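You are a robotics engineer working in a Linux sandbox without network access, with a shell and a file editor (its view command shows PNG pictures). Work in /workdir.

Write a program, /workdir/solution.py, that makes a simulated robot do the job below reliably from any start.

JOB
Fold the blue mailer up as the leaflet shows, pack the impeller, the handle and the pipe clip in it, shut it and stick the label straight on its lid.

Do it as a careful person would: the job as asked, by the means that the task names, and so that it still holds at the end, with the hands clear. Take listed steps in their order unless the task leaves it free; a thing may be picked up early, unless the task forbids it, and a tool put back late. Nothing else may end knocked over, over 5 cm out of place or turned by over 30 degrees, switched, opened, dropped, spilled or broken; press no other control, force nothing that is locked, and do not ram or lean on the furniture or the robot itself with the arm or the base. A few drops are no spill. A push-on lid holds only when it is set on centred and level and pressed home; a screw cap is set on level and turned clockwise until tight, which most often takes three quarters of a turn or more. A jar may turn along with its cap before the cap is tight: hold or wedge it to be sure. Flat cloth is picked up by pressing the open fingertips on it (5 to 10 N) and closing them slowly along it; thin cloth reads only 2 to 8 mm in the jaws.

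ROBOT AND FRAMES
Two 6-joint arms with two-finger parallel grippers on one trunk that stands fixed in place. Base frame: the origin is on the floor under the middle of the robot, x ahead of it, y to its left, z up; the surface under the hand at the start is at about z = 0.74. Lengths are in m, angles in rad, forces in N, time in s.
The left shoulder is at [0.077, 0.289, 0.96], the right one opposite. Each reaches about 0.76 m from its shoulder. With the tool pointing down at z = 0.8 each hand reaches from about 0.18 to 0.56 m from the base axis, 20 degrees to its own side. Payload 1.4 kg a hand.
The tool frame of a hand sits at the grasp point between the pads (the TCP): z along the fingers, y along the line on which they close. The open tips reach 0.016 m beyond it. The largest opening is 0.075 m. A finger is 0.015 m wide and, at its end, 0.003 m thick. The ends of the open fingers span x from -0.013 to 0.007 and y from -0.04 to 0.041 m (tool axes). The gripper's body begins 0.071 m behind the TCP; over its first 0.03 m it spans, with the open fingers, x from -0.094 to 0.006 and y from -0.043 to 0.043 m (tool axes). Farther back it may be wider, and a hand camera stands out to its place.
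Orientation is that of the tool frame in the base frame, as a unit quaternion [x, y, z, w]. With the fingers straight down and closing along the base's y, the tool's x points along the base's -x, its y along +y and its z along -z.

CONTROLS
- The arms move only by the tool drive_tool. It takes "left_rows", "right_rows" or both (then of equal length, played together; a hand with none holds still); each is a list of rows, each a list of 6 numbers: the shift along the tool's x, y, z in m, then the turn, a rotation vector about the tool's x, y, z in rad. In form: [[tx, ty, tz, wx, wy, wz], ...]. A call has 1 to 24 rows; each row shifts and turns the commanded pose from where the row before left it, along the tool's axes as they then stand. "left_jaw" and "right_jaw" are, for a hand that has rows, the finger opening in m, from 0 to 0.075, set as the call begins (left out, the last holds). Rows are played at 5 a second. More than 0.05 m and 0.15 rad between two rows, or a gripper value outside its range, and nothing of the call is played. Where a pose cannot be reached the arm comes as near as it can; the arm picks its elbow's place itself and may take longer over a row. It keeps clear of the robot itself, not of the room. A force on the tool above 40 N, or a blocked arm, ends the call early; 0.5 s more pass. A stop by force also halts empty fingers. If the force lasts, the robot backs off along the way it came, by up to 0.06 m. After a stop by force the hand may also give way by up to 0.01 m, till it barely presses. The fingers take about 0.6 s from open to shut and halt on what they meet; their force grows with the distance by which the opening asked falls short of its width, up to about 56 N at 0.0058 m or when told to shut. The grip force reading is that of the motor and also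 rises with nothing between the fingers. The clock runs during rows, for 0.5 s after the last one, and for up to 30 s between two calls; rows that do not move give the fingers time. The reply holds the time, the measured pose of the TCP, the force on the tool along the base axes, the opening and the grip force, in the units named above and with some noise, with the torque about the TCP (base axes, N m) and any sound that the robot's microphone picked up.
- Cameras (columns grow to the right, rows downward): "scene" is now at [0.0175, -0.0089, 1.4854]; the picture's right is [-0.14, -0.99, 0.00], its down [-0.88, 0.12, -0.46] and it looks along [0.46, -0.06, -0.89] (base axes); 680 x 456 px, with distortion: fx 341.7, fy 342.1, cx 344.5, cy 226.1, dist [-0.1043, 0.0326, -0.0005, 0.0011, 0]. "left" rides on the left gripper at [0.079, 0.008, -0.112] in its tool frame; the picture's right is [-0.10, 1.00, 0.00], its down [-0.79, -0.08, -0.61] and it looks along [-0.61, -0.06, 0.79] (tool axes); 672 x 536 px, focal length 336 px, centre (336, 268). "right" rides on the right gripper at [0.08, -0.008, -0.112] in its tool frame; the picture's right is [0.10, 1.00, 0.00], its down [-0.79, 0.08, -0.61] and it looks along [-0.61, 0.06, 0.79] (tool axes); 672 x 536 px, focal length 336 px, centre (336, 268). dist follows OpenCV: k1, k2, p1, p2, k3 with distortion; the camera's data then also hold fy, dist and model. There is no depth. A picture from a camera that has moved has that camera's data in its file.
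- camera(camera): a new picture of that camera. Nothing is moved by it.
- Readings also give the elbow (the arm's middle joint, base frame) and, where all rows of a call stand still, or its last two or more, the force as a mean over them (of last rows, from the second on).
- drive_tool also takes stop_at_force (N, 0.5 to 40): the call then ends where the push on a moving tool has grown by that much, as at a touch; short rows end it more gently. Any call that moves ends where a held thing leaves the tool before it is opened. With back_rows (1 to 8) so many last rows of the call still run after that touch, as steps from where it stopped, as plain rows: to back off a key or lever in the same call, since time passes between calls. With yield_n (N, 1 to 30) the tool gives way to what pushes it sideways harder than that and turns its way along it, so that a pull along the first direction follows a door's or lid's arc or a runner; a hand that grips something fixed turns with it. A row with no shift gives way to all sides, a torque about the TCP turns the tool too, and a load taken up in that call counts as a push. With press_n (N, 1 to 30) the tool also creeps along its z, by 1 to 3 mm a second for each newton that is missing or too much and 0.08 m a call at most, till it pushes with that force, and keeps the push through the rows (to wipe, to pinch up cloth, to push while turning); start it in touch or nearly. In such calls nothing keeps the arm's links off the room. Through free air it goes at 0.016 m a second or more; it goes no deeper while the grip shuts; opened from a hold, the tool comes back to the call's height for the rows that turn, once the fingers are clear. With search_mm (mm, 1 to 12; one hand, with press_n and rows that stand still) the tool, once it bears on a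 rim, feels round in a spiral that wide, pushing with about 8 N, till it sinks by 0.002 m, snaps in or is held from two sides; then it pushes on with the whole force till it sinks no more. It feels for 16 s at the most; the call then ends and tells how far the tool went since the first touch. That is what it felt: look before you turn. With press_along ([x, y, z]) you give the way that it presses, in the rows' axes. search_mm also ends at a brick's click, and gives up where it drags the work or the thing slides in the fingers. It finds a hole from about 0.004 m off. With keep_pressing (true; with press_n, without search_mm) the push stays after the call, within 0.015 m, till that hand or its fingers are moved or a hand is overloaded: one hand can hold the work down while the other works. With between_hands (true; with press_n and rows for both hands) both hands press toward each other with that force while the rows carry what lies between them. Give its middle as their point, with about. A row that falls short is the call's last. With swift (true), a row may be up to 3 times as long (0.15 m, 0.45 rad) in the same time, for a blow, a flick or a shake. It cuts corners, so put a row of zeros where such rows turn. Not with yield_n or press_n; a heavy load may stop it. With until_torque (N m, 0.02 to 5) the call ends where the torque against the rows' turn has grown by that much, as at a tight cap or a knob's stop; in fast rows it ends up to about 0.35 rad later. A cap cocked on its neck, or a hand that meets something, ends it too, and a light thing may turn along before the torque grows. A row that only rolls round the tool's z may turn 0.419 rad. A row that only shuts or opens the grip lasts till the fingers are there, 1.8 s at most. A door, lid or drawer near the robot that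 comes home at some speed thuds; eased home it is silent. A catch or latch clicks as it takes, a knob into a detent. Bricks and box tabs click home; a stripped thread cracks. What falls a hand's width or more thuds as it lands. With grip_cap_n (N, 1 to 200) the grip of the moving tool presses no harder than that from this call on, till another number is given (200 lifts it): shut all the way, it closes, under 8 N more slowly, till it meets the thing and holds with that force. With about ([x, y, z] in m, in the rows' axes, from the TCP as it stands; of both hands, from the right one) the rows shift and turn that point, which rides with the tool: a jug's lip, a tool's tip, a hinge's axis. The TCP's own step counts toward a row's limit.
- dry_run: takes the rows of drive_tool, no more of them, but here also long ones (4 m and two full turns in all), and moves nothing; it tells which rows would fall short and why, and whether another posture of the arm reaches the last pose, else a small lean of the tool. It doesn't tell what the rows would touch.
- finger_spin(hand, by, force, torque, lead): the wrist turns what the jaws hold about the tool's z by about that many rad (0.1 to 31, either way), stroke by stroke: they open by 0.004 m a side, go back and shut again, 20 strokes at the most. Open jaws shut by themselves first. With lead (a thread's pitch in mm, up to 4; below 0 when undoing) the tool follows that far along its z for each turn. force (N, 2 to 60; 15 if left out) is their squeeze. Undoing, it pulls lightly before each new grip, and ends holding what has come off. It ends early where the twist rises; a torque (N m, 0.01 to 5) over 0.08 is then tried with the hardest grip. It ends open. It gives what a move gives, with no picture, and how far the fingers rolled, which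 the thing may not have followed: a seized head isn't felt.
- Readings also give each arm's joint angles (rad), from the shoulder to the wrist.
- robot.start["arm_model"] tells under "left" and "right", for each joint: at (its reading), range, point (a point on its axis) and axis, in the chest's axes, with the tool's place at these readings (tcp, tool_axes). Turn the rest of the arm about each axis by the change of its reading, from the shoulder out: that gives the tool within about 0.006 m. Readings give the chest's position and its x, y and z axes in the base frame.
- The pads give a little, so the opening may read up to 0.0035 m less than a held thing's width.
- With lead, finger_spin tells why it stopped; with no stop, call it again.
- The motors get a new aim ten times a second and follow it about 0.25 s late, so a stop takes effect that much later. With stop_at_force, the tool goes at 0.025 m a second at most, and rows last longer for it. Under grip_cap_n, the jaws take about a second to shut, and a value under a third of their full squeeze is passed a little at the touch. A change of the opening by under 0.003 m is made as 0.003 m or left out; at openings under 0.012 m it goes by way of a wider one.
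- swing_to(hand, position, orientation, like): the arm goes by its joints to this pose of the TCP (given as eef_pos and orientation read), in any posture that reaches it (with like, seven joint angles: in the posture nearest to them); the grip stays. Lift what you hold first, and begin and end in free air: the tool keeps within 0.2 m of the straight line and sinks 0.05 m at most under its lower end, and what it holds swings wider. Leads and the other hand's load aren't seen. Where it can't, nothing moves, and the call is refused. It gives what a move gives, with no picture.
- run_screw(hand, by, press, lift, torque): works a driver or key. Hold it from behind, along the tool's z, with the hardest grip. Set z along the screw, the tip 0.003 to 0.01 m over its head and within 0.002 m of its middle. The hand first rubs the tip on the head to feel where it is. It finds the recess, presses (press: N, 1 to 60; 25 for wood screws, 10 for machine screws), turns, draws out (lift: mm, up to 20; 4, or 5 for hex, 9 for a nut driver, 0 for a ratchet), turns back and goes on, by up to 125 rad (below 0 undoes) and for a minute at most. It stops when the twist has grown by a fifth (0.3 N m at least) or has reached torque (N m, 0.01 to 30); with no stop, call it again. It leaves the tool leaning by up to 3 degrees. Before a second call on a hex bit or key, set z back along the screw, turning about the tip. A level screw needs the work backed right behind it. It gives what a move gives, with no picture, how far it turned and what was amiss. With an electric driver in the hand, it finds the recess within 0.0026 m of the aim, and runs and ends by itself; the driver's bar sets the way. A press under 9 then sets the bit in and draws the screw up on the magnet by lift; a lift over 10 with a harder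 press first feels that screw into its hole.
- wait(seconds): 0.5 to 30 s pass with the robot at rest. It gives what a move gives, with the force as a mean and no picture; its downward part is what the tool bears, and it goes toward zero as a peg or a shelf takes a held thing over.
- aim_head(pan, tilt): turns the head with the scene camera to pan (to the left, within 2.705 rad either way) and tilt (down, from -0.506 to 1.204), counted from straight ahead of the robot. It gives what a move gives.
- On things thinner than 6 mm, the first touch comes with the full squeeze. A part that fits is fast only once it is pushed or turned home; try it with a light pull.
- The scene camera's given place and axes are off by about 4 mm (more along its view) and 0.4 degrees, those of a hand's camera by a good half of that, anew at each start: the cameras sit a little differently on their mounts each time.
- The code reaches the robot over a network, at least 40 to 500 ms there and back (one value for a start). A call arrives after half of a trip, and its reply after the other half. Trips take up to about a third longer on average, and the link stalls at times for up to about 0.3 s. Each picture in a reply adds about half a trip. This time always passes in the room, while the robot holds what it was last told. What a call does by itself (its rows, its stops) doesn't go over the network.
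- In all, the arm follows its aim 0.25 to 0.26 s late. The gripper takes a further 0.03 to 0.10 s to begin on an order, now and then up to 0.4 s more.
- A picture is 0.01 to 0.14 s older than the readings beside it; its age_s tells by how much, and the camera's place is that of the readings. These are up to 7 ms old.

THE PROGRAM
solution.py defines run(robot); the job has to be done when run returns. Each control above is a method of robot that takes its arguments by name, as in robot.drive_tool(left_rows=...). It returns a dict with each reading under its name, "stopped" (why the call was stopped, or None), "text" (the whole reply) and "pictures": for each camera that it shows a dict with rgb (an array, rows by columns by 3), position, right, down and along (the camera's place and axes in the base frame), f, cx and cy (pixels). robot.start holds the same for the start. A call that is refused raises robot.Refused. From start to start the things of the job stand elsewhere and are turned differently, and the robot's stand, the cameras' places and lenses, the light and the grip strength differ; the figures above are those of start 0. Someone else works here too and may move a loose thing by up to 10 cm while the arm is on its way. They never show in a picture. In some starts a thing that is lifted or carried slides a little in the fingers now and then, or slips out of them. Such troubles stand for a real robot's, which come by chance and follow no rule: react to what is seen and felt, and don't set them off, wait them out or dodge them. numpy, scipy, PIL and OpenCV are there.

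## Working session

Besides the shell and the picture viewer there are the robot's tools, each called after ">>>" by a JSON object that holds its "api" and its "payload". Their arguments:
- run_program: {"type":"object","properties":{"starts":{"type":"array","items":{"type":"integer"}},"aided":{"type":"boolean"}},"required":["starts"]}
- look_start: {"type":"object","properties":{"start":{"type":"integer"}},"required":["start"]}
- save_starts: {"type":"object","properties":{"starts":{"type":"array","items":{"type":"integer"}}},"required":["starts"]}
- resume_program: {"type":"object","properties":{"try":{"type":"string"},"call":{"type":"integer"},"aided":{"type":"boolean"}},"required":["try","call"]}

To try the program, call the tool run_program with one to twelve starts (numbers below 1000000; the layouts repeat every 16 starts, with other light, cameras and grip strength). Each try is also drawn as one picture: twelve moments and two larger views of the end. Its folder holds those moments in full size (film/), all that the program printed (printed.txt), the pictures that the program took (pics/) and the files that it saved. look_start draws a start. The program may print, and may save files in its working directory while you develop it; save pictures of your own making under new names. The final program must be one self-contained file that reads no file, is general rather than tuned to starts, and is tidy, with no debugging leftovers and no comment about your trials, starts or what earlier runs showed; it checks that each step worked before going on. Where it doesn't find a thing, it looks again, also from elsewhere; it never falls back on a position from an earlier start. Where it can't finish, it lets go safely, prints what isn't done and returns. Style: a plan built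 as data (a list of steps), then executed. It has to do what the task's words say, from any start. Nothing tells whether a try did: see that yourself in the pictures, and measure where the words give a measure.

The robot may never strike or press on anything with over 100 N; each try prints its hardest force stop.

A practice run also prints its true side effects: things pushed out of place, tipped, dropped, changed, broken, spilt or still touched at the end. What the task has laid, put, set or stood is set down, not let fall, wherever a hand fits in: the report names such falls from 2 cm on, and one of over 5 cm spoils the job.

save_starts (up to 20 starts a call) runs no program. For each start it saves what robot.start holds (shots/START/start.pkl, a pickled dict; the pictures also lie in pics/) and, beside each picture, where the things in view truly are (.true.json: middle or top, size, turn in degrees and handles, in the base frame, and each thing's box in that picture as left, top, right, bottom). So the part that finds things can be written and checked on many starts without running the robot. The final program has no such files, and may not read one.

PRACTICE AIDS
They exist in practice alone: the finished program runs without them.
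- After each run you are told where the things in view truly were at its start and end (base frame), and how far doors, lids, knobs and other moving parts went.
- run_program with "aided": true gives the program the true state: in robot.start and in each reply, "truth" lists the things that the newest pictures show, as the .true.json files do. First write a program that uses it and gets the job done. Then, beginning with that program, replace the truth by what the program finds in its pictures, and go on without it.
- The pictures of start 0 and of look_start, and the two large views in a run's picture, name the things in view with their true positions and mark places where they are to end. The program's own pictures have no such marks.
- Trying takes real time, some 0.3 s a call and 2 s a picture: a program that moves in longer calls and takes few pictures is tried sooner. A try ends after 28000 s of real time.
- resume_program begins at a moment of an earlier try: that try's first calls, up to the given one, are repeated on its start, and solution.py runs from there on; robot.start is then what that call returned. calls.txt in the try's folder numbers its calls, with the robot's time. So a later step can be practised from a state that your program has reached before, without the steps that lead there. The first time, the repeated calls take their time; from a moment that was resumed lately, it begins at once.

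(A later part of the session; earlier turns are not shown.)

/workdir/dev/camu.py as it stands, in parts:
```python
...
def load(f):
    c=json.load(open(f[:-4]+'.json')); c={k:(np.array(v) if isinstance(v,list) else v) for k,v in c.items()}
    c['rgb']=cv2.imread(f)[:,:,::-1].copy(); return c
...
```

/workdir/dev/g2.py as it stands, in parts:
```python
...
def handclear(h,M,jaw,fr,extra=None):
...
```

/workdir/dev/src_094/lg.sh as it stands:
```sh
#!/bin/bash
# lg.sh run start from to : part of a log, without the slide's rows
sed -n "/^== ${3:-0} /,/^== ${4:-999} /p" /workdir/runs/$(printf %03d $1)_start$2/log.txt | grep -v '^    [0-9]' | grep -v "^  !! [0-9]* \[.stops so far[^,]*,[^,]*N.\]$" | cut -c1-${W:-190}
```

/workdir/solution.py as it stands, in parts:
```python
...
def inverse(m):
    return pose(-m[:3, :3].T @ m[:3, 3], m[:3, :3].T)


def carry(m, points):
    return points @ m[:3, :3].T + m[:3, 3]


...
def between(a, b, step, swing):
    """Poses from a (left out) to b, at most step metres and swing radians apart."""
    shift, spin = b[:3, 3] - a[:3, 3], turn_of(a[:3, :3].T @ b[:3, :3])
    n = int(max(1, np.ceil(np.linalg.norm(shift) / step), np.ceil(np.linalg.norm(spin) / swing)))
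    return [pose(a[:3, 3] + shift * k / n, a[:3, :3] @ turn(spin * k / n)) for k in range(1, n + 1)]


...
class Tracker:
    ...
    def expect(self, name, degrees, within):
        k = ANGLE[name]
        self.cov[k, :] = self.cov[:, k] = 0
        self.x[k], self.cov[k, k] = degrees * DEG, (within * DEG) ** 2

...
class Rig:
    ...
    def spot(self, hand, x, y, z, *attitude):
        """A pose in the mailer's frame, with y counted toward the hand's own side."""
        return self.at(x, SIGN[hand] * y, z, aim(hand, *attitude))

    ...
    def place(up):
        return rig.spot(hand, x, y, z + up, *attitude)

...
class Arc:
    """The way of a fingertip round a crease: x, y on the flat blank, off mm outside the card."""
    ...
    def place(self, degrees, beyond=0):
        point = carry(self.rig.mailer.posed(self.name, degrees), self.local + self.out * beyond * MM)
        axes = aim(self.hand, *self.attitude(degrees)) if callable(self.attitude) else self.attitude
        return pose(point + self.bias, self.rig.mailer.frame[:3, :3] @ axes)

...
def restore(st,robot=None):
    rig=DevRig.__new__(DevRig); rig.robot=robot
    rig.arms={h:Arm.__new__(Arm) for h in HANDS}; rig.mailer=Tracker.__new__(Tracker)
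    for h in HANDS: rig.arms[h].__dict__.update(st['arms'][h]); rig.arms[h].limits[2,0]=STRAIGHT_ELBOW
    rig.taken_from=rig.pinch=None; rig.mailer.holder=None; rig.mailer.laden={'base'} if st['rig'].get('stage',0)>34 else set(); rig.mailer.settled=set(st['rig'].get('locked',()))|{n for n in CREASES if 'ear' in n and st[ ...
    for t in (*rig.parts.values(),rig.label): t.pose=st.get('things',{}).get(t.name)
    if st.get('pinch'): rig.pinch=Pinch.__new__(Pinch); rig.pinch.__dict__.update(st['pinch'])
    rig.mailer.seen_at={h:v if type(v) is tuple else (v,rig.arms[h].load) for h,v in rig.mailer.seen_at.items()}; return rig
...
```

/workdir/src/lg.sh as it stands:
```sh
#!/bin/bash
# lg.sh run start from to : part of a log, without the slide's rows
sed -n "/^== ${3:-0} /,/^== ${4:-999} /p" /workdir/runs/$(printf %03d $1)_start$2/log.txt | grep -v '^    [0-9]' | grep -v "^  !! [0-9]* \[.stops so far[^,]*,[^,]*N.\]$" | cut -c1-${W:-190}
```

```bash
cd /workdir/src; W=190 ./lg.sh 99 115 38 42 | head -32; echo; W=190 ./lg.sh 99 119 39 42 | head -16;  echo; W=190 ./lg.sh 99 123 39 42 | head -22; for s in 112 114 116 118 120 121 122; do grep -E "measure (tuck|right wing)" ../runs/099_start$s/log.txt | head -4 | cut -c1-100; done
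```

```text
== 38 fetch @562 t=1138
== 39 grip_wall left @562 t=1138
wall gripped #569 l:[-27.3  87.8  47.2] F[-1  0  3] j9.2/18 box(433,66,1) e(-7,-5,-1) 
== 40 fold_tuck right @571 t=1150
  look574 right 46/79 jump 4 agree 0.84
level #579 r:[ 29.9 -46.8 184.2] F[-2  0  4] j2.2/56 box(436,65,2,t1) e(-8,-4,-1) tuck=88
  measure tuck likely 52 -> 49.7+-0.9 true ? #586 box(435,66,1) e(-8,-3,-1) 
== 41 fold_wing right @586 t=1187
  arc 153 now 155 b1 shift[-1.4  0.5 -2.1] #600 r:[ 30.4 -36.5 118.3] F[-5 -3  2] j0.0/42 box(434,66,1) e(-8,-4,-1) lid=-3 rw=153 tuck=50
  measure right wing likely 90 -> 72.7+-0.8 true 73.5 #605 box(434,66,1) e(-9,-5,-1) lid=-0 rw=74
  arc 168 now 167 b-0 shift[-2.1  1.7 -3.5] #618 r:[ 41.5 -32.8 117. ] F[-5 -3  2] j0.0/42 box(435,66,1) e(-8,-3,-1) lid=-5 rw=163
  measure right wing likely 97 -> 77.8+-1.0 true 79.2 #623 lid=-0 rw=79
  arc 168 now 168 b0 shift[-2.   1.5 -1.4] #636 r:[ 41.8 -32.3 115.4] F[-5 -3  2] j0.0/42 box(435,67,1) e(-6,-3,-0) lid=-5 rw=163
  measure right wing likely 97 -> 77.5+-1.2 true 79.2 #641 lid=-0 rw=79
  arc 167 now 167 b-0 shift[-3.   0.8 -3.9] #653 r:[ 40.7 -32.8 116.8] F[-6 -3  1] j0.0/43 lid=-5 rw=163
  measure right wing likely 97 -> 76.9+-1.5 true 79.2 #658 box(436,67,2) e(-6,-3,-1) lid=0 rw=79
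EXC 41 @658 the right wing springs back to 77 degrees ['fold_wing']
Trouble in folding the tuck flap and the right wing: the right wing springs back to 77 degrees.
stock front89/? back90/? lid-0/-0.5 tuck48/49.8 lo89/89.6 lt90/92.1 li89/87.3 lfe90/89.5 lbe89/89.5 lw6/6.0 ro90/? rt90/? ri90/? rfe89/? rbe89/? rw80/? #676 box(432,68,3) e(-6,-2,-1) 
== 38 fetch @676 t=1413
== 39 grip_wall left @676 t=1413
wall gripped #683 l:[-25.1  85.3  48. ] F[-1 -1  2] j9.2/18 li=88
== 40 fold_tuck right @685 t=1427
== 41 fold_wing right @685 t=1427
  arc 156 now 159 b-0 shift[-2.8  0.2 -2.8] #696 r:[ 34.8 -35.9 119.1] F[-5 -3  1] j0.0/38 lid=-2 rw=159
  measure right wing likely 92 -> 77.8+-1.1 true 79.2 #701 rw=79
  arc 168 now 167 b0 shift[-1.4  0.4 -2.1] #714 r:[ 41.2 -32.4 115.7] F[-5 -3  2] j0.0/38 lid=-5 rw=163
  measure right wing likely 97 -> 78.1+-1.0 true 79.2 #719 lid=-1 rw=79
  arc 168 now 167 b-0 shift[-2.3  1.5 -2.4] #731 r:[ 41.9 -32.9 116.4] F[-5 -2  2] j0.0/38 lid=-5 rw=163
  measure right wing likely 97 -> 78.0+-1.2 true 79.2 #736 lid=-0 rw=79
  arc 168 now 168 b0 shift[-2.  -0.4 -3.8] #748 r:[ 41.8 -32.3 117.4] F[-5 -2  1] j0.0/38 lid=-5 rw=163
  measure right wing likely 98 -> 77.9+-1.2 true 79.2 #753 box(434,68,3) e(-8,-1,0) lid=-0 rw=79

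== 39 grip_wall left @588 t=1091
wall gripped #594 l:[-25.1  85.2  47.4] F[-2  0  2] j9.0/33 box(420,61,-1) e(7,-1,0) 
== 40 fold_tuck right @596 t=1102
level #605 r:[ 31.2 -49.  182.7] F[-3 -1  4] j2.2/56 box(423,61,0,t1) e(7,-4,0) lid=-2 tuck=94
  measure tuck likely 52 -> 54.7+-0.9 true ? #612 box(423,62,0) e(7,-3,-0) 
== 41 fold_wing right @612 t=1137
  arc 156 now 155 b1 shift[2.8 0.  2.6] #627 r:[ 32.6 -35.7 118.1] F[-6 -2  2] j0.0/42 box(421,61,-2) e(8,-3,1) rw=157 tuck=55
  measure right wing likely 90 -> 78.3+-1.2 true 79.6 #632 box(421,61,-1) e(8,-3,0) rw=80
  arc 168 now 168 b-0 shift[2.  2.4 1.9] #646 r:[ 42.4 -32.6 116.2] F[-6 -2  1] j0.0/42 box(422,61,-1) e(7,-2,-0) lid=-5 rw=162
  measure right wing likely 97 -> 95.6+-1.5 true 97.4 #651 lid=-1 rw=97
== 42 let_wall_go left @651 t=1225

== 39 grip_wall left @618 t=1253
wall gripped #625 l:[-28.8  85.9  46.5] F[-1  0  2] j9.0/32 
== 40 fold_tuck right @627 t=1265
  look631 right 45/84 jump 2 agree 0.80
level #636 r:[ 31.5 -47.8 182.6] F[-2 -1  4] j2.4/54 box(424,47,2,t1) e(-2,3,0) lid=-2 tuck=92
  measure tuck likely 52 -> 51.5+-0.8 true ? #643 box(424,47,2) e(-3,1,-0) 
== 41 fold_wing right @643 t=1303
  arc 156 now 156 b-0 shift[-0.3  0.2  0. ] #658 r:[ 34.1 -36.6 116.7] F[-6 -2  2] j0.0/40 box(421,46,0) e(-1,1,1) rw=157 tuck=53
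  measure right wing likely 90 -> 75.9+-1.1 true 75.9 #663 box(422,46,0) e(-3,1,1) rw=76
  arc 168 now 169 b-1 shift[-1.2  0.8 -2. ] #677 r:[ 44.2 -33.4 116.4] F[-5 -1  2] j0.0/40 box(422,47,1) e(-1,2,-0) lid=-6 rw=163
  measure right wing likely 98 -> 78.1+-1.2 true 79.3 #682 box(423,47,1) e(-2,1,0) lid=-1 rw=79
  arc 168 now 167 b-0 shift[-1.4  1.3 -1.5] #695 r:[ 41.8 -32.7 115.6] F[-5 -3  2] j0.0/40 box(423,47,1) e(-2,2,0) lid=-6 rw=163
  measure right wing likely 97 -> 78.3+-1.3 true 79.4 #700 lid=-1 rw=79
  arc 168 now 169 b-1 shift[-2.3  0.4 -1.7] #713 r:[ 43.7 -32.7 116.1] F[-6 -3  3] j0.0/40 lid=-6 rw=163
  measure right wing likely 98 -> 78.3+-1.3 true 79.4 #718 lid=-0 rw=79
EXC 41 @718 the right wing springs back to 78 degrees ['fold_wing']
Trouble in folding the tuck flap and the right wing: the right wing springs back to 78 degrees.
stock front90/? back89/? lid1/? tuck50/52.9 lo89/89.6 lt90/89.2 li89/90.2 lfe89/? lbe89/89.5 lw6/6.4 ro90/? rt90/? ri90/? rfe89/? rbe89/? rw79/? #735 box(418,47,3) e(-2,2,0) 
== 38 fetch @735 t=1531
== 39 grip_wall left @735 t=1531
wall gripped #740 l:[-24.6  84.9  49.3] F[-1  0  3] j9.0/33 box(419,45,3) e(-3,4,0) li=91
== 40 fold_tuck right @742 t=1543
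  measure tuck likely 52 -> 52.0+-0.9 true ? #610 box(426,68,1) e(-2,-7,-1) 
  measure right wing likely 91 -> 93.1+-1.5 true 92.3 #630 lid=-1 rw=92
  measure tuck likely 52 -> 49.4+-0.8 true ? #654 box(417,66,-1) e(8,1,-0) 
  measure right wing likely 89 -> 86.4+-1.7 true 89.9 #673 box(415,64,-3) e(8,1,1) lid=-0 rw=90
  measure right wing likely 94 -> 91.6+-1.9 true 95.8 #692 rw=96
  measure tuck likely 52 -> 52.6+-0.8 true ? #624 box(422,61,0) e(1,-3,0) 
  measure right wing likely 89 -> 73.8+-0.8 true 74.6 #644 rw=75
  measure right wing likely 97 -> 77.0+-1.0 true 78.5 #662 box(423,60,0) e(3,-1,1) rw=78
  measure right wing likely 97 -> 77.7+-1.1 true 79.5 #679 rw=80
  measure tuck likely 52 -> 50.5+-0.9 true ? #588 box(421,65,1) e(7,-4,-0) 
  measure right wing likely 90 -> 95.0+-1.8 true 94.3 #608 lid=-1 rw=94
  measure tuck likely 52 -> 50.4+-0.7 true ? #596 box(428,68,1) e(-1,-9,-2) 
  measure right wing likely 89 -> 73.3+-1.0 true 72.8 #615 box(426,68,0) e(-1,-10,-1) lid=-1 rw=73
  measure right wing likely 98 -> 91.0+-1.5 true 91.4 #633 box(427,68,0) e(-0,-9,-1) lid=-1 rw=91
  measure tuck likely 52 -> 50.2+-0.7 true ? #624 box(403,66,4) e(4,1,1) lid=1
  measure right wing likely 91 -> 92.9+-1.6 true 92.9 #644 box(402,65,2) e(3,0,1) front=90 rw=93
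  measure tuck likely 52 -> 52.7+-0.9 true ? #603 box(434,61,0) e(-8,5,-0) back=90
  measure right wing likely 91 -> 71.7+-0.7 true 73.4 #624 lid=-1 rw=73
  measure right wing likely 97 -> 76.0+-0.9 true 78.6 #643 box(432,63,0) e(-5,4,1) lid=-1 rw=79
  measure right wing likely 97 -> 76.5+-1.0 true 78.8 #661 lid=-1 rw=79
```

```bash
cd /workdir/src; for d in ../runs/097_start*; do echo -n "${d##*start}: "; grep -E "measure (right wing|left wing) likely [89]" $d/log.txt | sed -E 's/.*measure (.)[a-z]* wing likely ([0-9]+) -> ([0-9.]+|None).*true ([0-9.?]+).*/\1\2>\4/' | tr '\n' ' '; echo; done; for d in ../runs/099_start*; do echo -n "${d##*start}: "; grep -E "measure (right wing|left wing) likely [89]" $d/log.txt | sed -E 's/.*measure (.)[a-z]* wing likely ([0-9]+) -> ([0-9.]+|None).*true ([0-9.?]+).*/\1\2>\4/' | head -6| tr '\n' ' '; echo; done; cat c_model.py | sed -n 1,60p; ls ../runs/099_start115/pics | grep -E '^(59|60|61|62)'
```

```text
101: l8>6.1 r91>76.6 r97>98.3 l89>90.5 
102: l8>6.6 r91>78.9 r97>96.0 l90>86.9 
104: l8>6.5 r91>94.1 l90>92.6 
105: l8>7.7 r90>91.9 l90>91.6 
106: l8>5.4 r90>74.2 r97>96.6 l90>92.6 
108: l8>5.9 r90>74.4 r97>79.1 r97>79.1 r98>97.7 l90>90.6 
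109: l8>6.2 r91>95.1 l90>92.3 
110: l8>7.3 r90>88.7 l90>91.3 
111: l8>6.3 r90>75.7 r97>97.6 l90>96.1 
96: l8>5.9 r90>79.0 r97>96.9 l90>91.9 
97: l8>6.3 r90>92.7 l90>91.7 
98: l8>6.5 r90>75.1 r97>77.3 r97>96.8 l89>92.9 
112: l8>6.1 r91>92.3 l90>93.4 
113: 
114: l8>7.6 r89>89.9 r94>95.8 l89>89.4 l91>95.1 
115: l8>5.9 r90>73.5 r97>79.2 r97>79.2 r97>79.2 r92>79.2 
116: l8>5.5 r89>74.6 r97>78.5 r97>79.5 r97>79.5 r90>88.5 
117: 
118: l8>7.0 r90>94.3 l89>93.2 
119: l8>5.9 r90>79.6 r97>97.4 l90>92.2 
120: l8>6.6 r89>72.8 r98>91.4 l90>94.6 
121: l8>7.4 r91>92.9 l90>92.4 
122: l8>6.1 r91>73.4 r97>78.6 r97>78.8 r97>97.5 l91>93.2 
123: l8>6.4 r90>75.9 r98>79.3 r97>79.4 r98>79.4 r90>79.4 
# ---------------------------------------------------------------- the mailer

CARD = 3 * MM
LID_TOP = 69.5


def die_line():
    """Each panel of the flat blank: parent, a point and the axis of its crease, outline.

    Millimetres; x runs from the front wall to the lid, y to the left. The outline begins with the
    crease to the parent."""
    panels = {
        "base": (None, None, None, [(-56.5, -88.4), (56.5, -88.4), (56.5, 88.4), (-56.5, 88.4)]),
        "front": ("base", (-56.5, 0), (0, 1), [(-56.5, -85), (-56.5, 85), (-124, 85), (-124, -85)]),
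        "back": ("base", (56.5, 0), (0, -1), [(56.5, 85), (56.5, -85), (124.5, -85), (124.5, 85)]),
        "lid": ("back", (124.5, 0), (0, -1), [(124.5, 77.5), (124.5, -77.5), (234.3, -77.5), (234.3, 77.5)]),
        "tuck": ("lid", (234.3, 0), (0, -1), [(234.3, 72.6), (234.3, -72.6), (276, -72.6), (290, -66.7),
                                              (295.8, -52.6), (295.8, 52.6), (290, 66.7), (276, 72.6)]),
    }
    ear = [(60, 85), (121, 85), (121, 111), (106, 137), (60, 137)]
    sided = {
        "outer": ("base", [(-58, 88.4), (58, 88.4), (58, 156.5), (-58, 156.5)]),
        "top": ("{} outer", [(-54, 156.5), (54, 156.5), (54, 163.2), (-54, 163.2)]),
        "inner": ("{} top", [(-53.7, 163.2), (53.7, 163.2), (51, 228.5), (-51, 228.5)]),
        "front ear": ("front", [(-x, y) for x, y in ear]),
        "back ear": ("back", ear),
        "wing": ("lid", [(126, 77.5), (226.6, 77.5), (207, 135.7), (172, 135.7), (153, 122), (137, 102)]),
    }
    for side, s in SIGN.items():
        for name, (parent, outline) in sided.items():
            panels[f"{side} {name}"] = (parent.format(side), (0, s * outline[0][1]), (s, 0),
                                        [(x, s * y) for x, y in outline])
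    return panels


class Panel:
    def __init__(self, name, parent, point, axis, outline):
        self.name, self.parent = name, parent
        if parent:
            self.point, self.axis = np.r_[point, 0] * MM, np.r_[axis, 0.0]
        self.corners = np.c_[outline, np.zeros(len(outline))] * MM
        sides = np.roll(self.corners, -1, 0) - self.corners
        self.normals = np.cross(sides, (0, 0, 1)) / np.linalg.norm(sides, axis=1)[:, None]
        self.normals *= np.sign((self.corners[0] - self.corners.mean(0)) @ self.normals[0])
        self.reach = (self.normals * self.corners).sum(1)
        rim = []
        for k, (corner, side) in enumerate(zip(self.corners, sides)):
            n = max(1, int(np.linalg.norm(side) / 0.004))
            rim += [(*(corner + side * (i + 0.5) / n), *self.normals[k]) for i in range(n)]
        self.rim = np.array(rim)


PANELS = {name: Panel(name, *data) for name, data in die_line().items()}
CREASES = list(PANELS)[1:]


def rim_points():
    """Points along all outlines: place, outward normal, panel, whether the card is cut there."""
    rim = np.vstack([p.rim for p in PANELS.values()])
    owner = np.concatenate([np.full(len(p.rim), k) for k, p in enumerate(PANELS.values())])
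590_left.json
590_left.png
597_left.json
597_left.png
601_left.json
601_left.png
607_left.json
607_left.png
610_left.json
610_left.png
614_left.json
614_left.png
620_left.json
620_left.png
623_right.json
623_right.png
629_right.json
629_right.png
```

```bash
cd /workdir/runs/099_start115; sed -n 586,625p calls.txt | tr '\n' ';'; python3 -c "
import cv2,numpy as np
ims=[cv2.imread(f'pics/{n}.png')[::-1,::-1] for n in ('597_left','601_left','610_left','614_left','620_left','623_right')]
ims=[cv2.resize(i,None,fx=.8,fy=.8) for i in ims]
cv2.imwrite('/tmp/m.png',np.vstack([np.hstack(ims[:3]),np.hstack(ims[3:])]))"; ls pics | tail -70 | tr '\n' ' '
```

```text
586 1187.8 s camera;587 1192.4 s drive_tool;588 1193.5 s drive_tool;589 1193.7 s camera;590 1196.6 s drive_tool;591 1197.7 s drive_tool;592 1199.6 s drive_tool;593 1201.8 s drive_tool;594 1203.9 s drive_tool;595 1206.0 s drive_tool;596 1208.2 s drive_tool;597 1210.3 s drive_tool;598 1212.2 s drive_tool;599 1214.3 s drive_tool;600 1216.3 s drive_tool;601 1223.0 s wait;602 1226.5 s drive_tool;603 1232.1 s drive_tool;604 1233.0 s drive_tool;605 1233.2 s camera;606 1239.7 s drive_tool;607 1240.6 s drive_tool;608 1241.7 s drive_tool;609 1241.9 s camera;610 1244.6 s drive_tool;611 1245.7 s drive_tool;612 1247.7 s drive_tool;613 1249.8 s drive_tool;614 1251.7 s drive_tool;615 1253.9 s drive_tool;616 1255.8 s drive_tool;617 1257.9 s drive_tool;618 1259.9 s drive_tool;619 1266.5 s wait;620 1270.3 s drive_tool;621 1275.9 s drive_tool;622 1276.8 s drive_tool;623 1277.0 s camera;624 1283.3 s drive_tool;625 1284.2 s drive_tool;731_left.json 731_left.png 737_left.json 737_left.png 740_right.json 740_right.png 754_right.json 754_right.png 758_right.json 758_right.png 772_right.json 772_right.png 775_right.json 775_right.png 790_right.json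 790_right.png 794_right.json 794_right.png 807_right.json 807_right.png 817_scene.json 817_scene.png 819_left.json 819_left.png 823_right.json 823_right.png 828_left.json 828_left.png 834_left.json 834_left.png 837_right.json 837_right.png 850_right.json 850_right.png 855_right.json 855_right.png 868_right.json 868_right.png 872_right.json 872_right.png 885_right.json 885_right.png 888_right.json 888_right.png 902_right.json 902_right.png 912_scene.json 912_scene.png 914_left.json 914_left.png 918_right.json 918_right.png 923_left.json 923_left.png 928_left.json 928_left.png 931_right.json 931_right.png 945_right.json 945_right.png 949_right.json 949_right.png 964_right.json 964_right.png 968_right.json 968_right.png 981_right.json 981_right.png 985_right.json 985_right.png 
```

View /tmp/m.png

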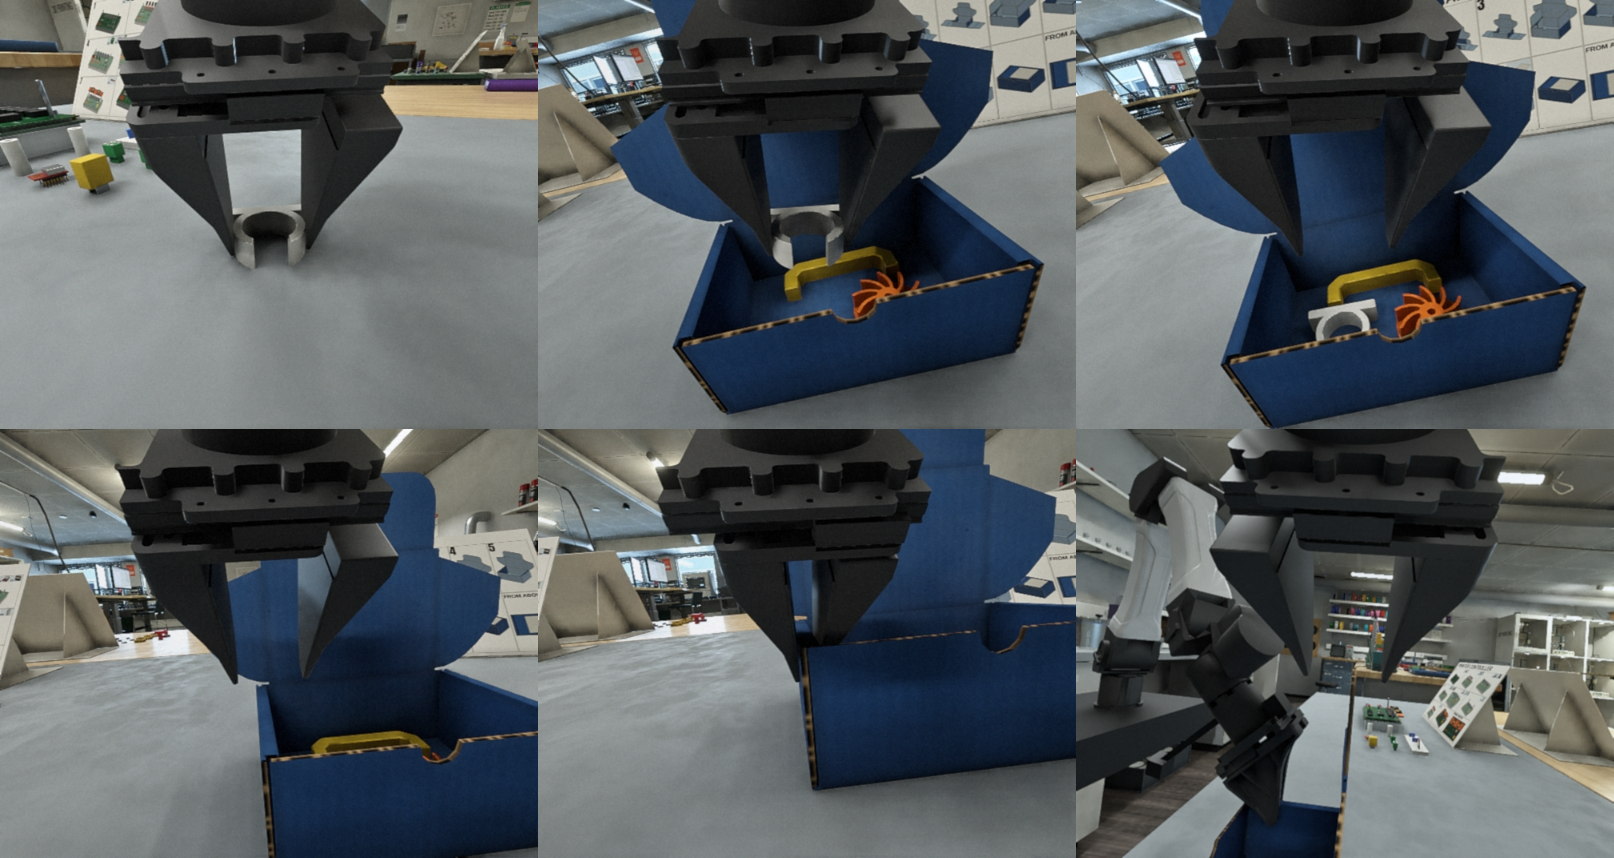

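```bash
cd /workdir/runs/099_start115; ls pics | grep png | awk -F_ '$1>623 && $1<740' | tr '\n' ' '; cat pics/629_right.json | cut -c1-600; cd /workdir/src; ./sh.py 99:115 3 0.8 589p 605p 609p 623p 586p 641p && echo ok
```

```text
629_right.png 635_right.png 636_scene.png 639_right.png 655_right.png 659_right.png 674_right.png 678_right.png 693_right.png 697_right.png 710_right.png 720_scene.png 722_left.png 726_right.png 731_left.png 737_left.png {"position": [0.4453, -0.1276, 0.9435], "right": [0.0872, -0.0385, -0.9954], "down": [-0.994, -0.0702, -0.0843], "along": [-0.0666, 0.9968, -0.0444], "f": 336.2, "cx": 336.0, "cy": 268.0, "age_s": 0.042}
ok
```

View /tmp/m.png

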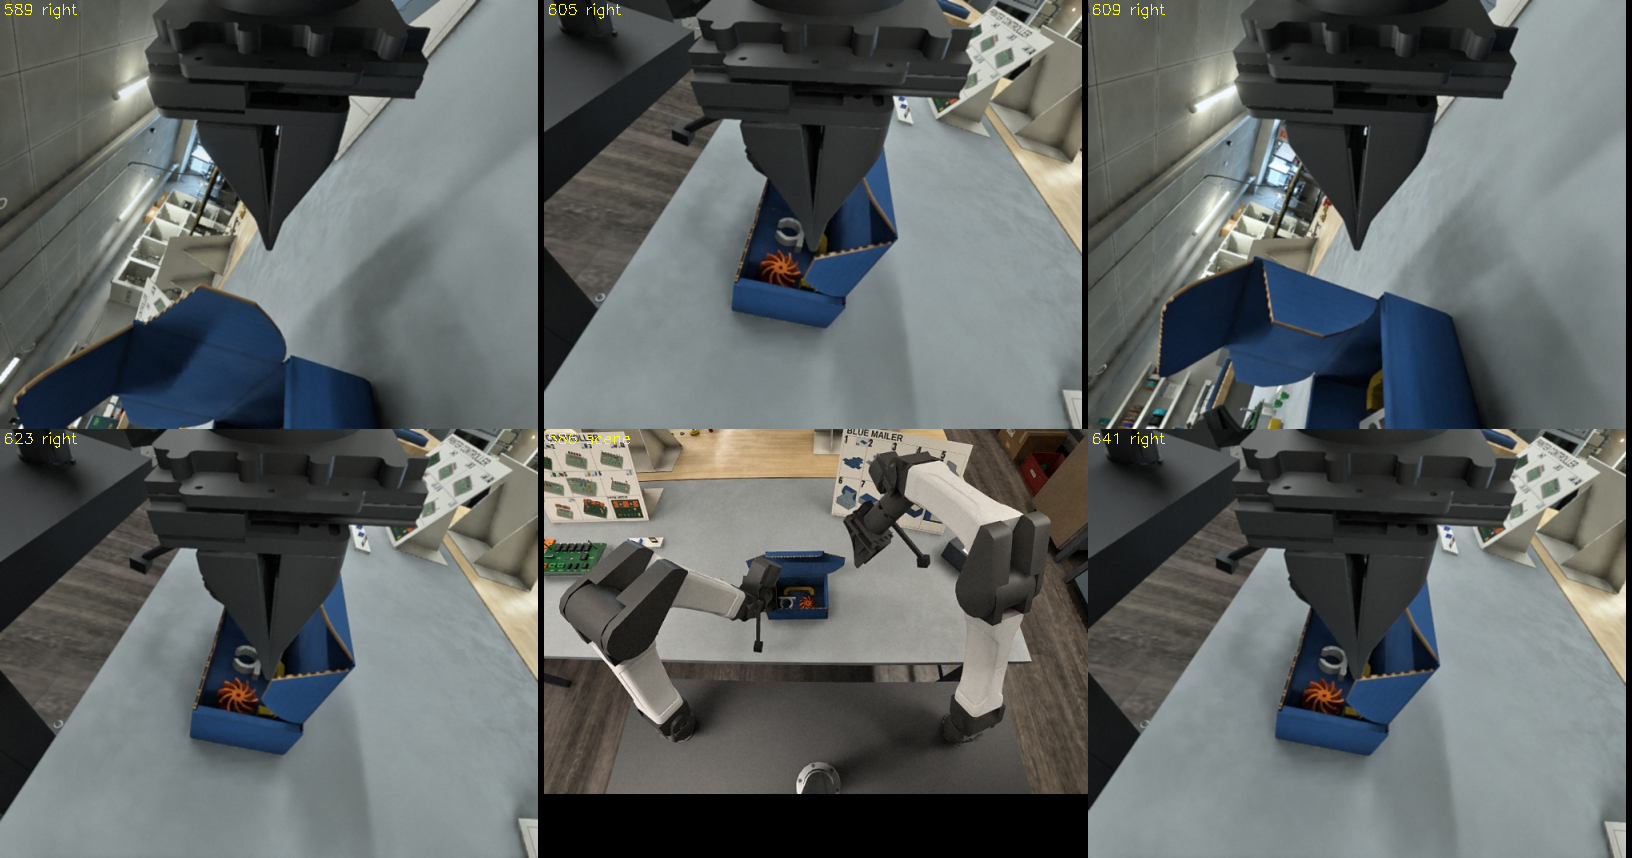

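```bash
cd /workdir/dev; sed -n 1,200p g2.py | head -40; sed -n 1,40p geo.py; cat > /tmp/t5.py <<'EOF'
import sys,pickle,numpy as np,os
sys.path[:0]=['/workdir','/workdir/dev']; os.chdir('/workdir/dev'); import geo,g2; os.chdir('/tmp')
import solution as S
W=sys.stdout.write
c,pic,st,_=pickle.load(open('/workdir/runs/099_start115/look609.pkl','rb')); rig=S.restore(st); hand='right'
rig.mailer.expect('right wing',95,1)
att=lambda b:(np.interp(b,[30,110],[0,-25]),np.interp(b,[30,110],[14,0]),66)
arc=S.Arc(rig,hand,'right wing',171,-125,6,att)
path=[arc.place(b) for b in (95,85,75,65)]
path+=S.between(path[-1],arc.place(50,30),0.025,6*S.DEG); path+=S.between(path[-1],rig.spot(hand,-10,125,215,90,5,-15),0.025,6*S.DEG)
for M in path:
    h=g2.handclear(hand,M,0,rig.mailer.poses)
    W(f"{np.round(S.carry(S.inverse(rig.mailer.frame),M[:3,3])*1e3)} "+' '.join(f'{k}:{v*1e3:.0f}' for k,v in h.items() if v<0.025 and k!='cross')+'\n')
EOF
python3 /tmp/t5.py
```

```text
"clearance checks in the terms of solution.py"
import sys,os; sys.path[:0]=['/workdir','/workdir/dev']; os.chdir('/workdir/dev')
import geo,numpy as np,cv2,solution as S
from solution import aim,pose,about,sin,cos
def P(x,y,z,R): return pose(np.array([x,y,z])/1000,R)
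def F(x=0.35,y=0.02,yaw=0): return pose((x,y,0.74),about('z',yaw))
def save(d): cv2.imwrite('/tmp/m.png',np.hstack(d))
check=geo.check
import itertools
ARM={h:S.Arm(h,geo.S0) for h in S.HANDS}
def pd(fr,Pw,skip=()):
    "min distance of points to each convex panel (approx outside corners)"
    o={}
    for n,M in fr.items():
        if n in skip: continue
        p=S.PANELS[n]; Q=(Pw[:,:3]-M[:3,3])@M[:3,:3]; e=np.maximum((Q@p.normals.T-p.reach).max(1),0)
        o[n]=(np.hypot(e,Q[:,2])-0.0015-(Pw[:,3] if Pw.shape[1]>3 else 0))
    return o
NAME={''.join(w[0] for w in n.split()) if ' ' in n else n:n for n in S.CREASES}
def frames(Fm,ang):
    a={NAME[k]:v for k,v in ang.items()}
    return S.panel_poses(Fm,[a.get(n,0)*S.DEG for n in S.CREASES])
def iks(h,M,q=None):
    a=ARM[h]; d=M[:2,3]-[0.06,0.3*S.SIGN[h]]
    for q0 in([] if q is None else [q])+[np.array([-np.arctan2(d[1],d[0]),0.5,1.5,1.0,1.57,r]) for r in(0,1.4,-1.4)]:
        r=solve(a,M,q0)
        if r is not None: return r
def solve(a,target,q):
    w=np.array([1,1,1,.2,.2,.2]); last=9
    for k in range(25):
        m,jac=a.jacobian(q,S.TIP); miss=w*np.r_[target[:3,3]-m[:3,3],cv2.Rodrigues(target[:3,:3]@m[:3,:3].T)[0].ravel()]; e=np.linalg.norm(miss)
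        if e<3e-4: return q
        if k>5 and e>0.93*last: return None
        last=e; jac=w[:,None]*jac; st=np.linalg.solve(jac.T@jac+1e-4*np.eye(6),jac.T@miss)
        q=np.clip(q+st*min(1,0.6/np.abs(st).max()),*(a.limits+[0.03,-0.03]).T)
def handclear(h,M,jaw,fr,extra=None):
    Pw,l=geo.cloud(h,M,jaw); Q=Pw[l>0]; ll=l[l>0]; out={'plate':geo.plate(Pw).min()-0.012,'table':Pw[l>1,2].min()-0.743}
    dep=((M[:3,3]-Q)@M[:3,2]); k=np.where(ll==1,np.clip(0.07/np.maximum(dep,0.02),1,3),1)
    for n,d in pd(fr,Q).items(): out[n]=(d*k).min()
    if TIPS[0]: Z=Pw[l==0]; Z=Z[(M[:3,3]-Z)@M[:3,2]>0.007]; out['tip']=min(d.min() for d in pd(fr,Z).values())*6+0.006
"offline geometry: hand cloud, mailer panels, clearances, wireframe views"
import pickle,cv2
from kin0 import *
exec(open('lib1.py').read().split('class Arm')[0])
S0=pickle.load(open('/workdir/shots/0/start.pkl','rb')); K={h:Kin(S0['arm_model'][h]) for h in('left','right')}
def boxpts(lo,hi,d=0.012):
    g=[np.linspace(a,b,max(2,int((b-a)/d)+1)) for a,b in zip(lo,hi)]; P=np.array(np.meshgrid(*g)).reshape(3,-1).T
    return P[((P==lo)|(P==hi)).any(1)]
import functools
@functools.cache
def hand(h,jaw=0):
    "points in the tip frame, labels 0 tip end,1 finger,2 body,3 camera"
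    o=[];l=[]
    for d in np.r_[0:0.02:0.004,0.02:0.072:0.008]:
        x0=max(-0.094,-0.003-1.25*d); 
        for x in np.linspace(x0,0.007,max(3,int((0.007-x0)/0.006))):
            th=0.003+0.27*d
            for y in(jaw/2,jaw/2+th):
                for s in(1,-1): o.append([x,s*y,0.016-d]); l.append(0 if d<0.022 else 1)
    B=[boxpts([-0.094,-0.043,-0.088],[0.006,0.043,-0.066])]
    a=np.arange(16)*np.pi/8; B.append(np.array([[-0.044+0.03*np.cos(t),0.03*np.sin(t),z] for t in a for z in np.arange(-0.1,-0.16,-0.012)]))
    cy=0.008 if h=='left' else -0.008; C=boxpts([-0.021,-0.021,-0.025],[0.021,0.021,0.002])@ry(-37.7).T+[0.079,cy,-0.112]
    C=np.vstack([C,np.linspace([0.0,cy,-0.13],[0.075,cy,-0.13],8)])
    B=np.vstack(B); return np.vstack([o,B,C])-TIP,np.r_[l,[2]*len(B),[3]*len(C)]
def links(h,q):
    p,R,Pj,A=K[h].fk(q,True); o=[]
    for a,b,r in((Pj[1],Pj[2],0.04),(Pj[2],Pj[3],0.035),(Pj[3],Pj[4],0.035),(Pj[4],Pj[5],0.032)):
        o+=[[*x,r] for x in np.linspace(a,b,max(2,int(np.linalg.norm(b-a)/0.03)))]
    o+=[[*(Pj[4]+A[4]*t),0.036] for t in(-0.022,0.022)]+[[*(Pj[3]+A[3]*t),0.038] for t in(-0.03,0.03)]
    return np.array(o)
def ik(h,M,q=None):
    M=M@T(-TIP); best=None
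    d=M[:2,3]-[0.06,0.3 if h=='left' else -0.3]
    for q0 in([] if q is None else [q])+[[-np.arctan2(d[1],d[0]),0.5,1.5,1.0,1.57,r] for r in(0,1.5,-1.5)]:
        q1,e=K[h].ik(M[:3,3],M[:3,:3],q0)
        if best is None or e<best[1]: best=(q1,e)
        if e<1e-4: break
    return best
def margin(h,q): return np.minimum(q-K[h].rng[:,0],K[h].rng[:,1]-q).min()
# panels: name: (parent, hinge point, hinge axis, outline mm)
[ 10. -79. 117.] 
[ 11. -88. 117.] 
[ 13. -96. 117.] 
[  17. -103.  117.] 
[  10. -117.  117.] 
[   2. -132.  117.] 
[   1. -132.  121.] 
[   1. -131.  126.] 
[   0. -131.  131.] 
[  -0. -131.  135.] 
[  -1. -130.  140.] 
[  -1. -130.  145.] 
[  -2. -130.  149.] 
[  -3. -129.  154.] 
[  -3. -129.  159.] 
[  -4. -129.  164.] 
[  -4. -128.  168.] 
[  -5. -128.  173.] 
[  -5. -128.  178.] 
[  -6. -127.  182.] 
[  -7. -127.  187.] 
[  -7. -127.  192.] 
[  -8. -126.  196.] 
[  -8. -126.  201.] 
[  -9. -126.  206.] 
[  -9. -125.  210.] 
[ -10. -125.  215.] 
```

```bash
cd /workdir/src; W=190 ./lg.sh 99 113 0 2 | head -22; grep -H -B3 "fingers have missed" ../runs/099_start{112,114,118,121}/log.txt | grep -v Trouble | cut -c18-170;  ./sh.py 99:113 3 0.8 $(ls ../runs/099_start113/look0[12]*.pkl | sed 's/.*look0*//;s/.pkl/p/' | tail -6) && echo ok
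```

```text
== 0 look_round @0 t=0
found 0.97 [0.88, 0.99, 0.94] #9 box(305,-21,-22) e(6,1,-0) 
== 1 clear_away impeller @9 t=7
  seen 0.95 [-16.    0.5] 0 T[258. 278. 748.] y-168 t0 e[-12.   -0.5] #12 
  gripped [ 2.2 -0.2 -0.9] j15.4/21 T[249. 275. 767.] y-108 t84  #18 
EXC 1 @18 the fingers have missed the impeller ['clear_away', 'shelve', 'pick_up']
Trouble in putting the impeller aside: the fingers have missed the impeller.
stock front-1/? back0/? lid0/? tuck-1/? lo-0/? lt1/0.0 li1/0.0 lfe-1/? lbe-1/? lw0/? ro-1/-0.0 rt1/0.0 ri1/0.0 rfe0/? rbe0/0.0 rw0/0.0 #24 box(305,-21,-22) e(7,1,-0) 
== 1 clear_away impeller @24 t=47
EXC 1 @28 the impeller isn't where it was ['clear_away', 'shelve', 'pick_up']
Trouble in putting the impeller aside: the impeller isn't where it was.
stock front-1/? back-0/? lid1/? tuck-1/? lo-0/? lt1/? li1/0.0 lfe-1/? lbe-1/? lw0/? ro-1/-0.0 rt1/0.0 ri1/0.0 rfe0/? rbe1/0.0 rw0/0.0 #34 
== 1 clear_away impeller @34 t=68
EXC 1 @38 the impeller isn't where it was ['clear_away', 'shelve', 'pick_up']
Trouble in putting the impeller aside: the impeller isn't where it was.
stock front-1/? back-0/? lid1/? tuck-1/? lo-1/? lt1/? li1/0.0 lfe-2/? lbe-0/? lw-0/? ro-1/-0.0 rt1/0.0 ri1/0.0 rfe0/? rbe1/0.0 rw1/0.0 #44 
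== 1 clear_away impeller @44 t=88
EXC 1 @47 the impeller isn't where it was ['clear_away', 'shelve', 'pick_up']
Trouble in putting the impeller aside: the impeller isn't where it was.
Not done: putting the impeller aside; putting the handle aside; putting the pipe clip aside; raising the back wall; flattening the lid's wing; folding the left side wall; folding the right s
END 1 52
112/log.txt-== 3 clear_away pipe clip @48 t=86
112/log.txt-  seen 0.89 [-2.2  0.8] 2 T[431. 106. 748.] y1 t0 e[ 1.6 -1.9] #51 
112/log.txt-  gripped [ 5.  -1.1  2.3] j0.0/20 T[470. 141. 748.] y5 t0  #57 
112/log.txt:EXC 3 @57 the fingers have missed the pipe clip ['clear_away', 'shelve', 'pick_up']

114/log.txt-== 35 pack impeller @528 t=1035
114/log.txt-  seen 0.95 [ 9.  -4.5] 0 T[342. 402. 748.] y79 t0 e[7.5 5. ] #531 back=89
114/log.txt-  gripped [6.4 3.5 2.3] j0.0/26 T[372. 495. 748.] y79 t0  #537 
114/log.txt:EXC 35 @537 the fingers have missed the impeller ['pack', 'pick_up']

118/log.txt-== 36 pack handle @493 t=978
118/log.txt-  seen 0.88 [0.9 8.4] 0 T[349. 413. 748.] y100 t0 e[-0.2  8.3] #496 
118/log.txt-  gripped [-0.5  1.   1.7] j0.0/46 T[370. 490. 748.] y102 t0  #502 
118/log.txt:EXC 36 @502 the fingers have missed the handle ['pack', 'pick_up']

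121/log.txt-== 2 clear_away handle @9 t=7
121/log.txt-  seen 0.90 [-2.1  4.4] 4 T[434. 305. 748.] y166 t0 e[2.3 6.3] #12 
121/log.txt-  gripped [2.3 4.8 0.5] j0.0/39 T[492. 372. 748.] y168 t0  #18 
121/log.txt:EXC 2 @18 the fingers have missed the handle ['clear_away', 'shelve', 'pick_up']
ok
```

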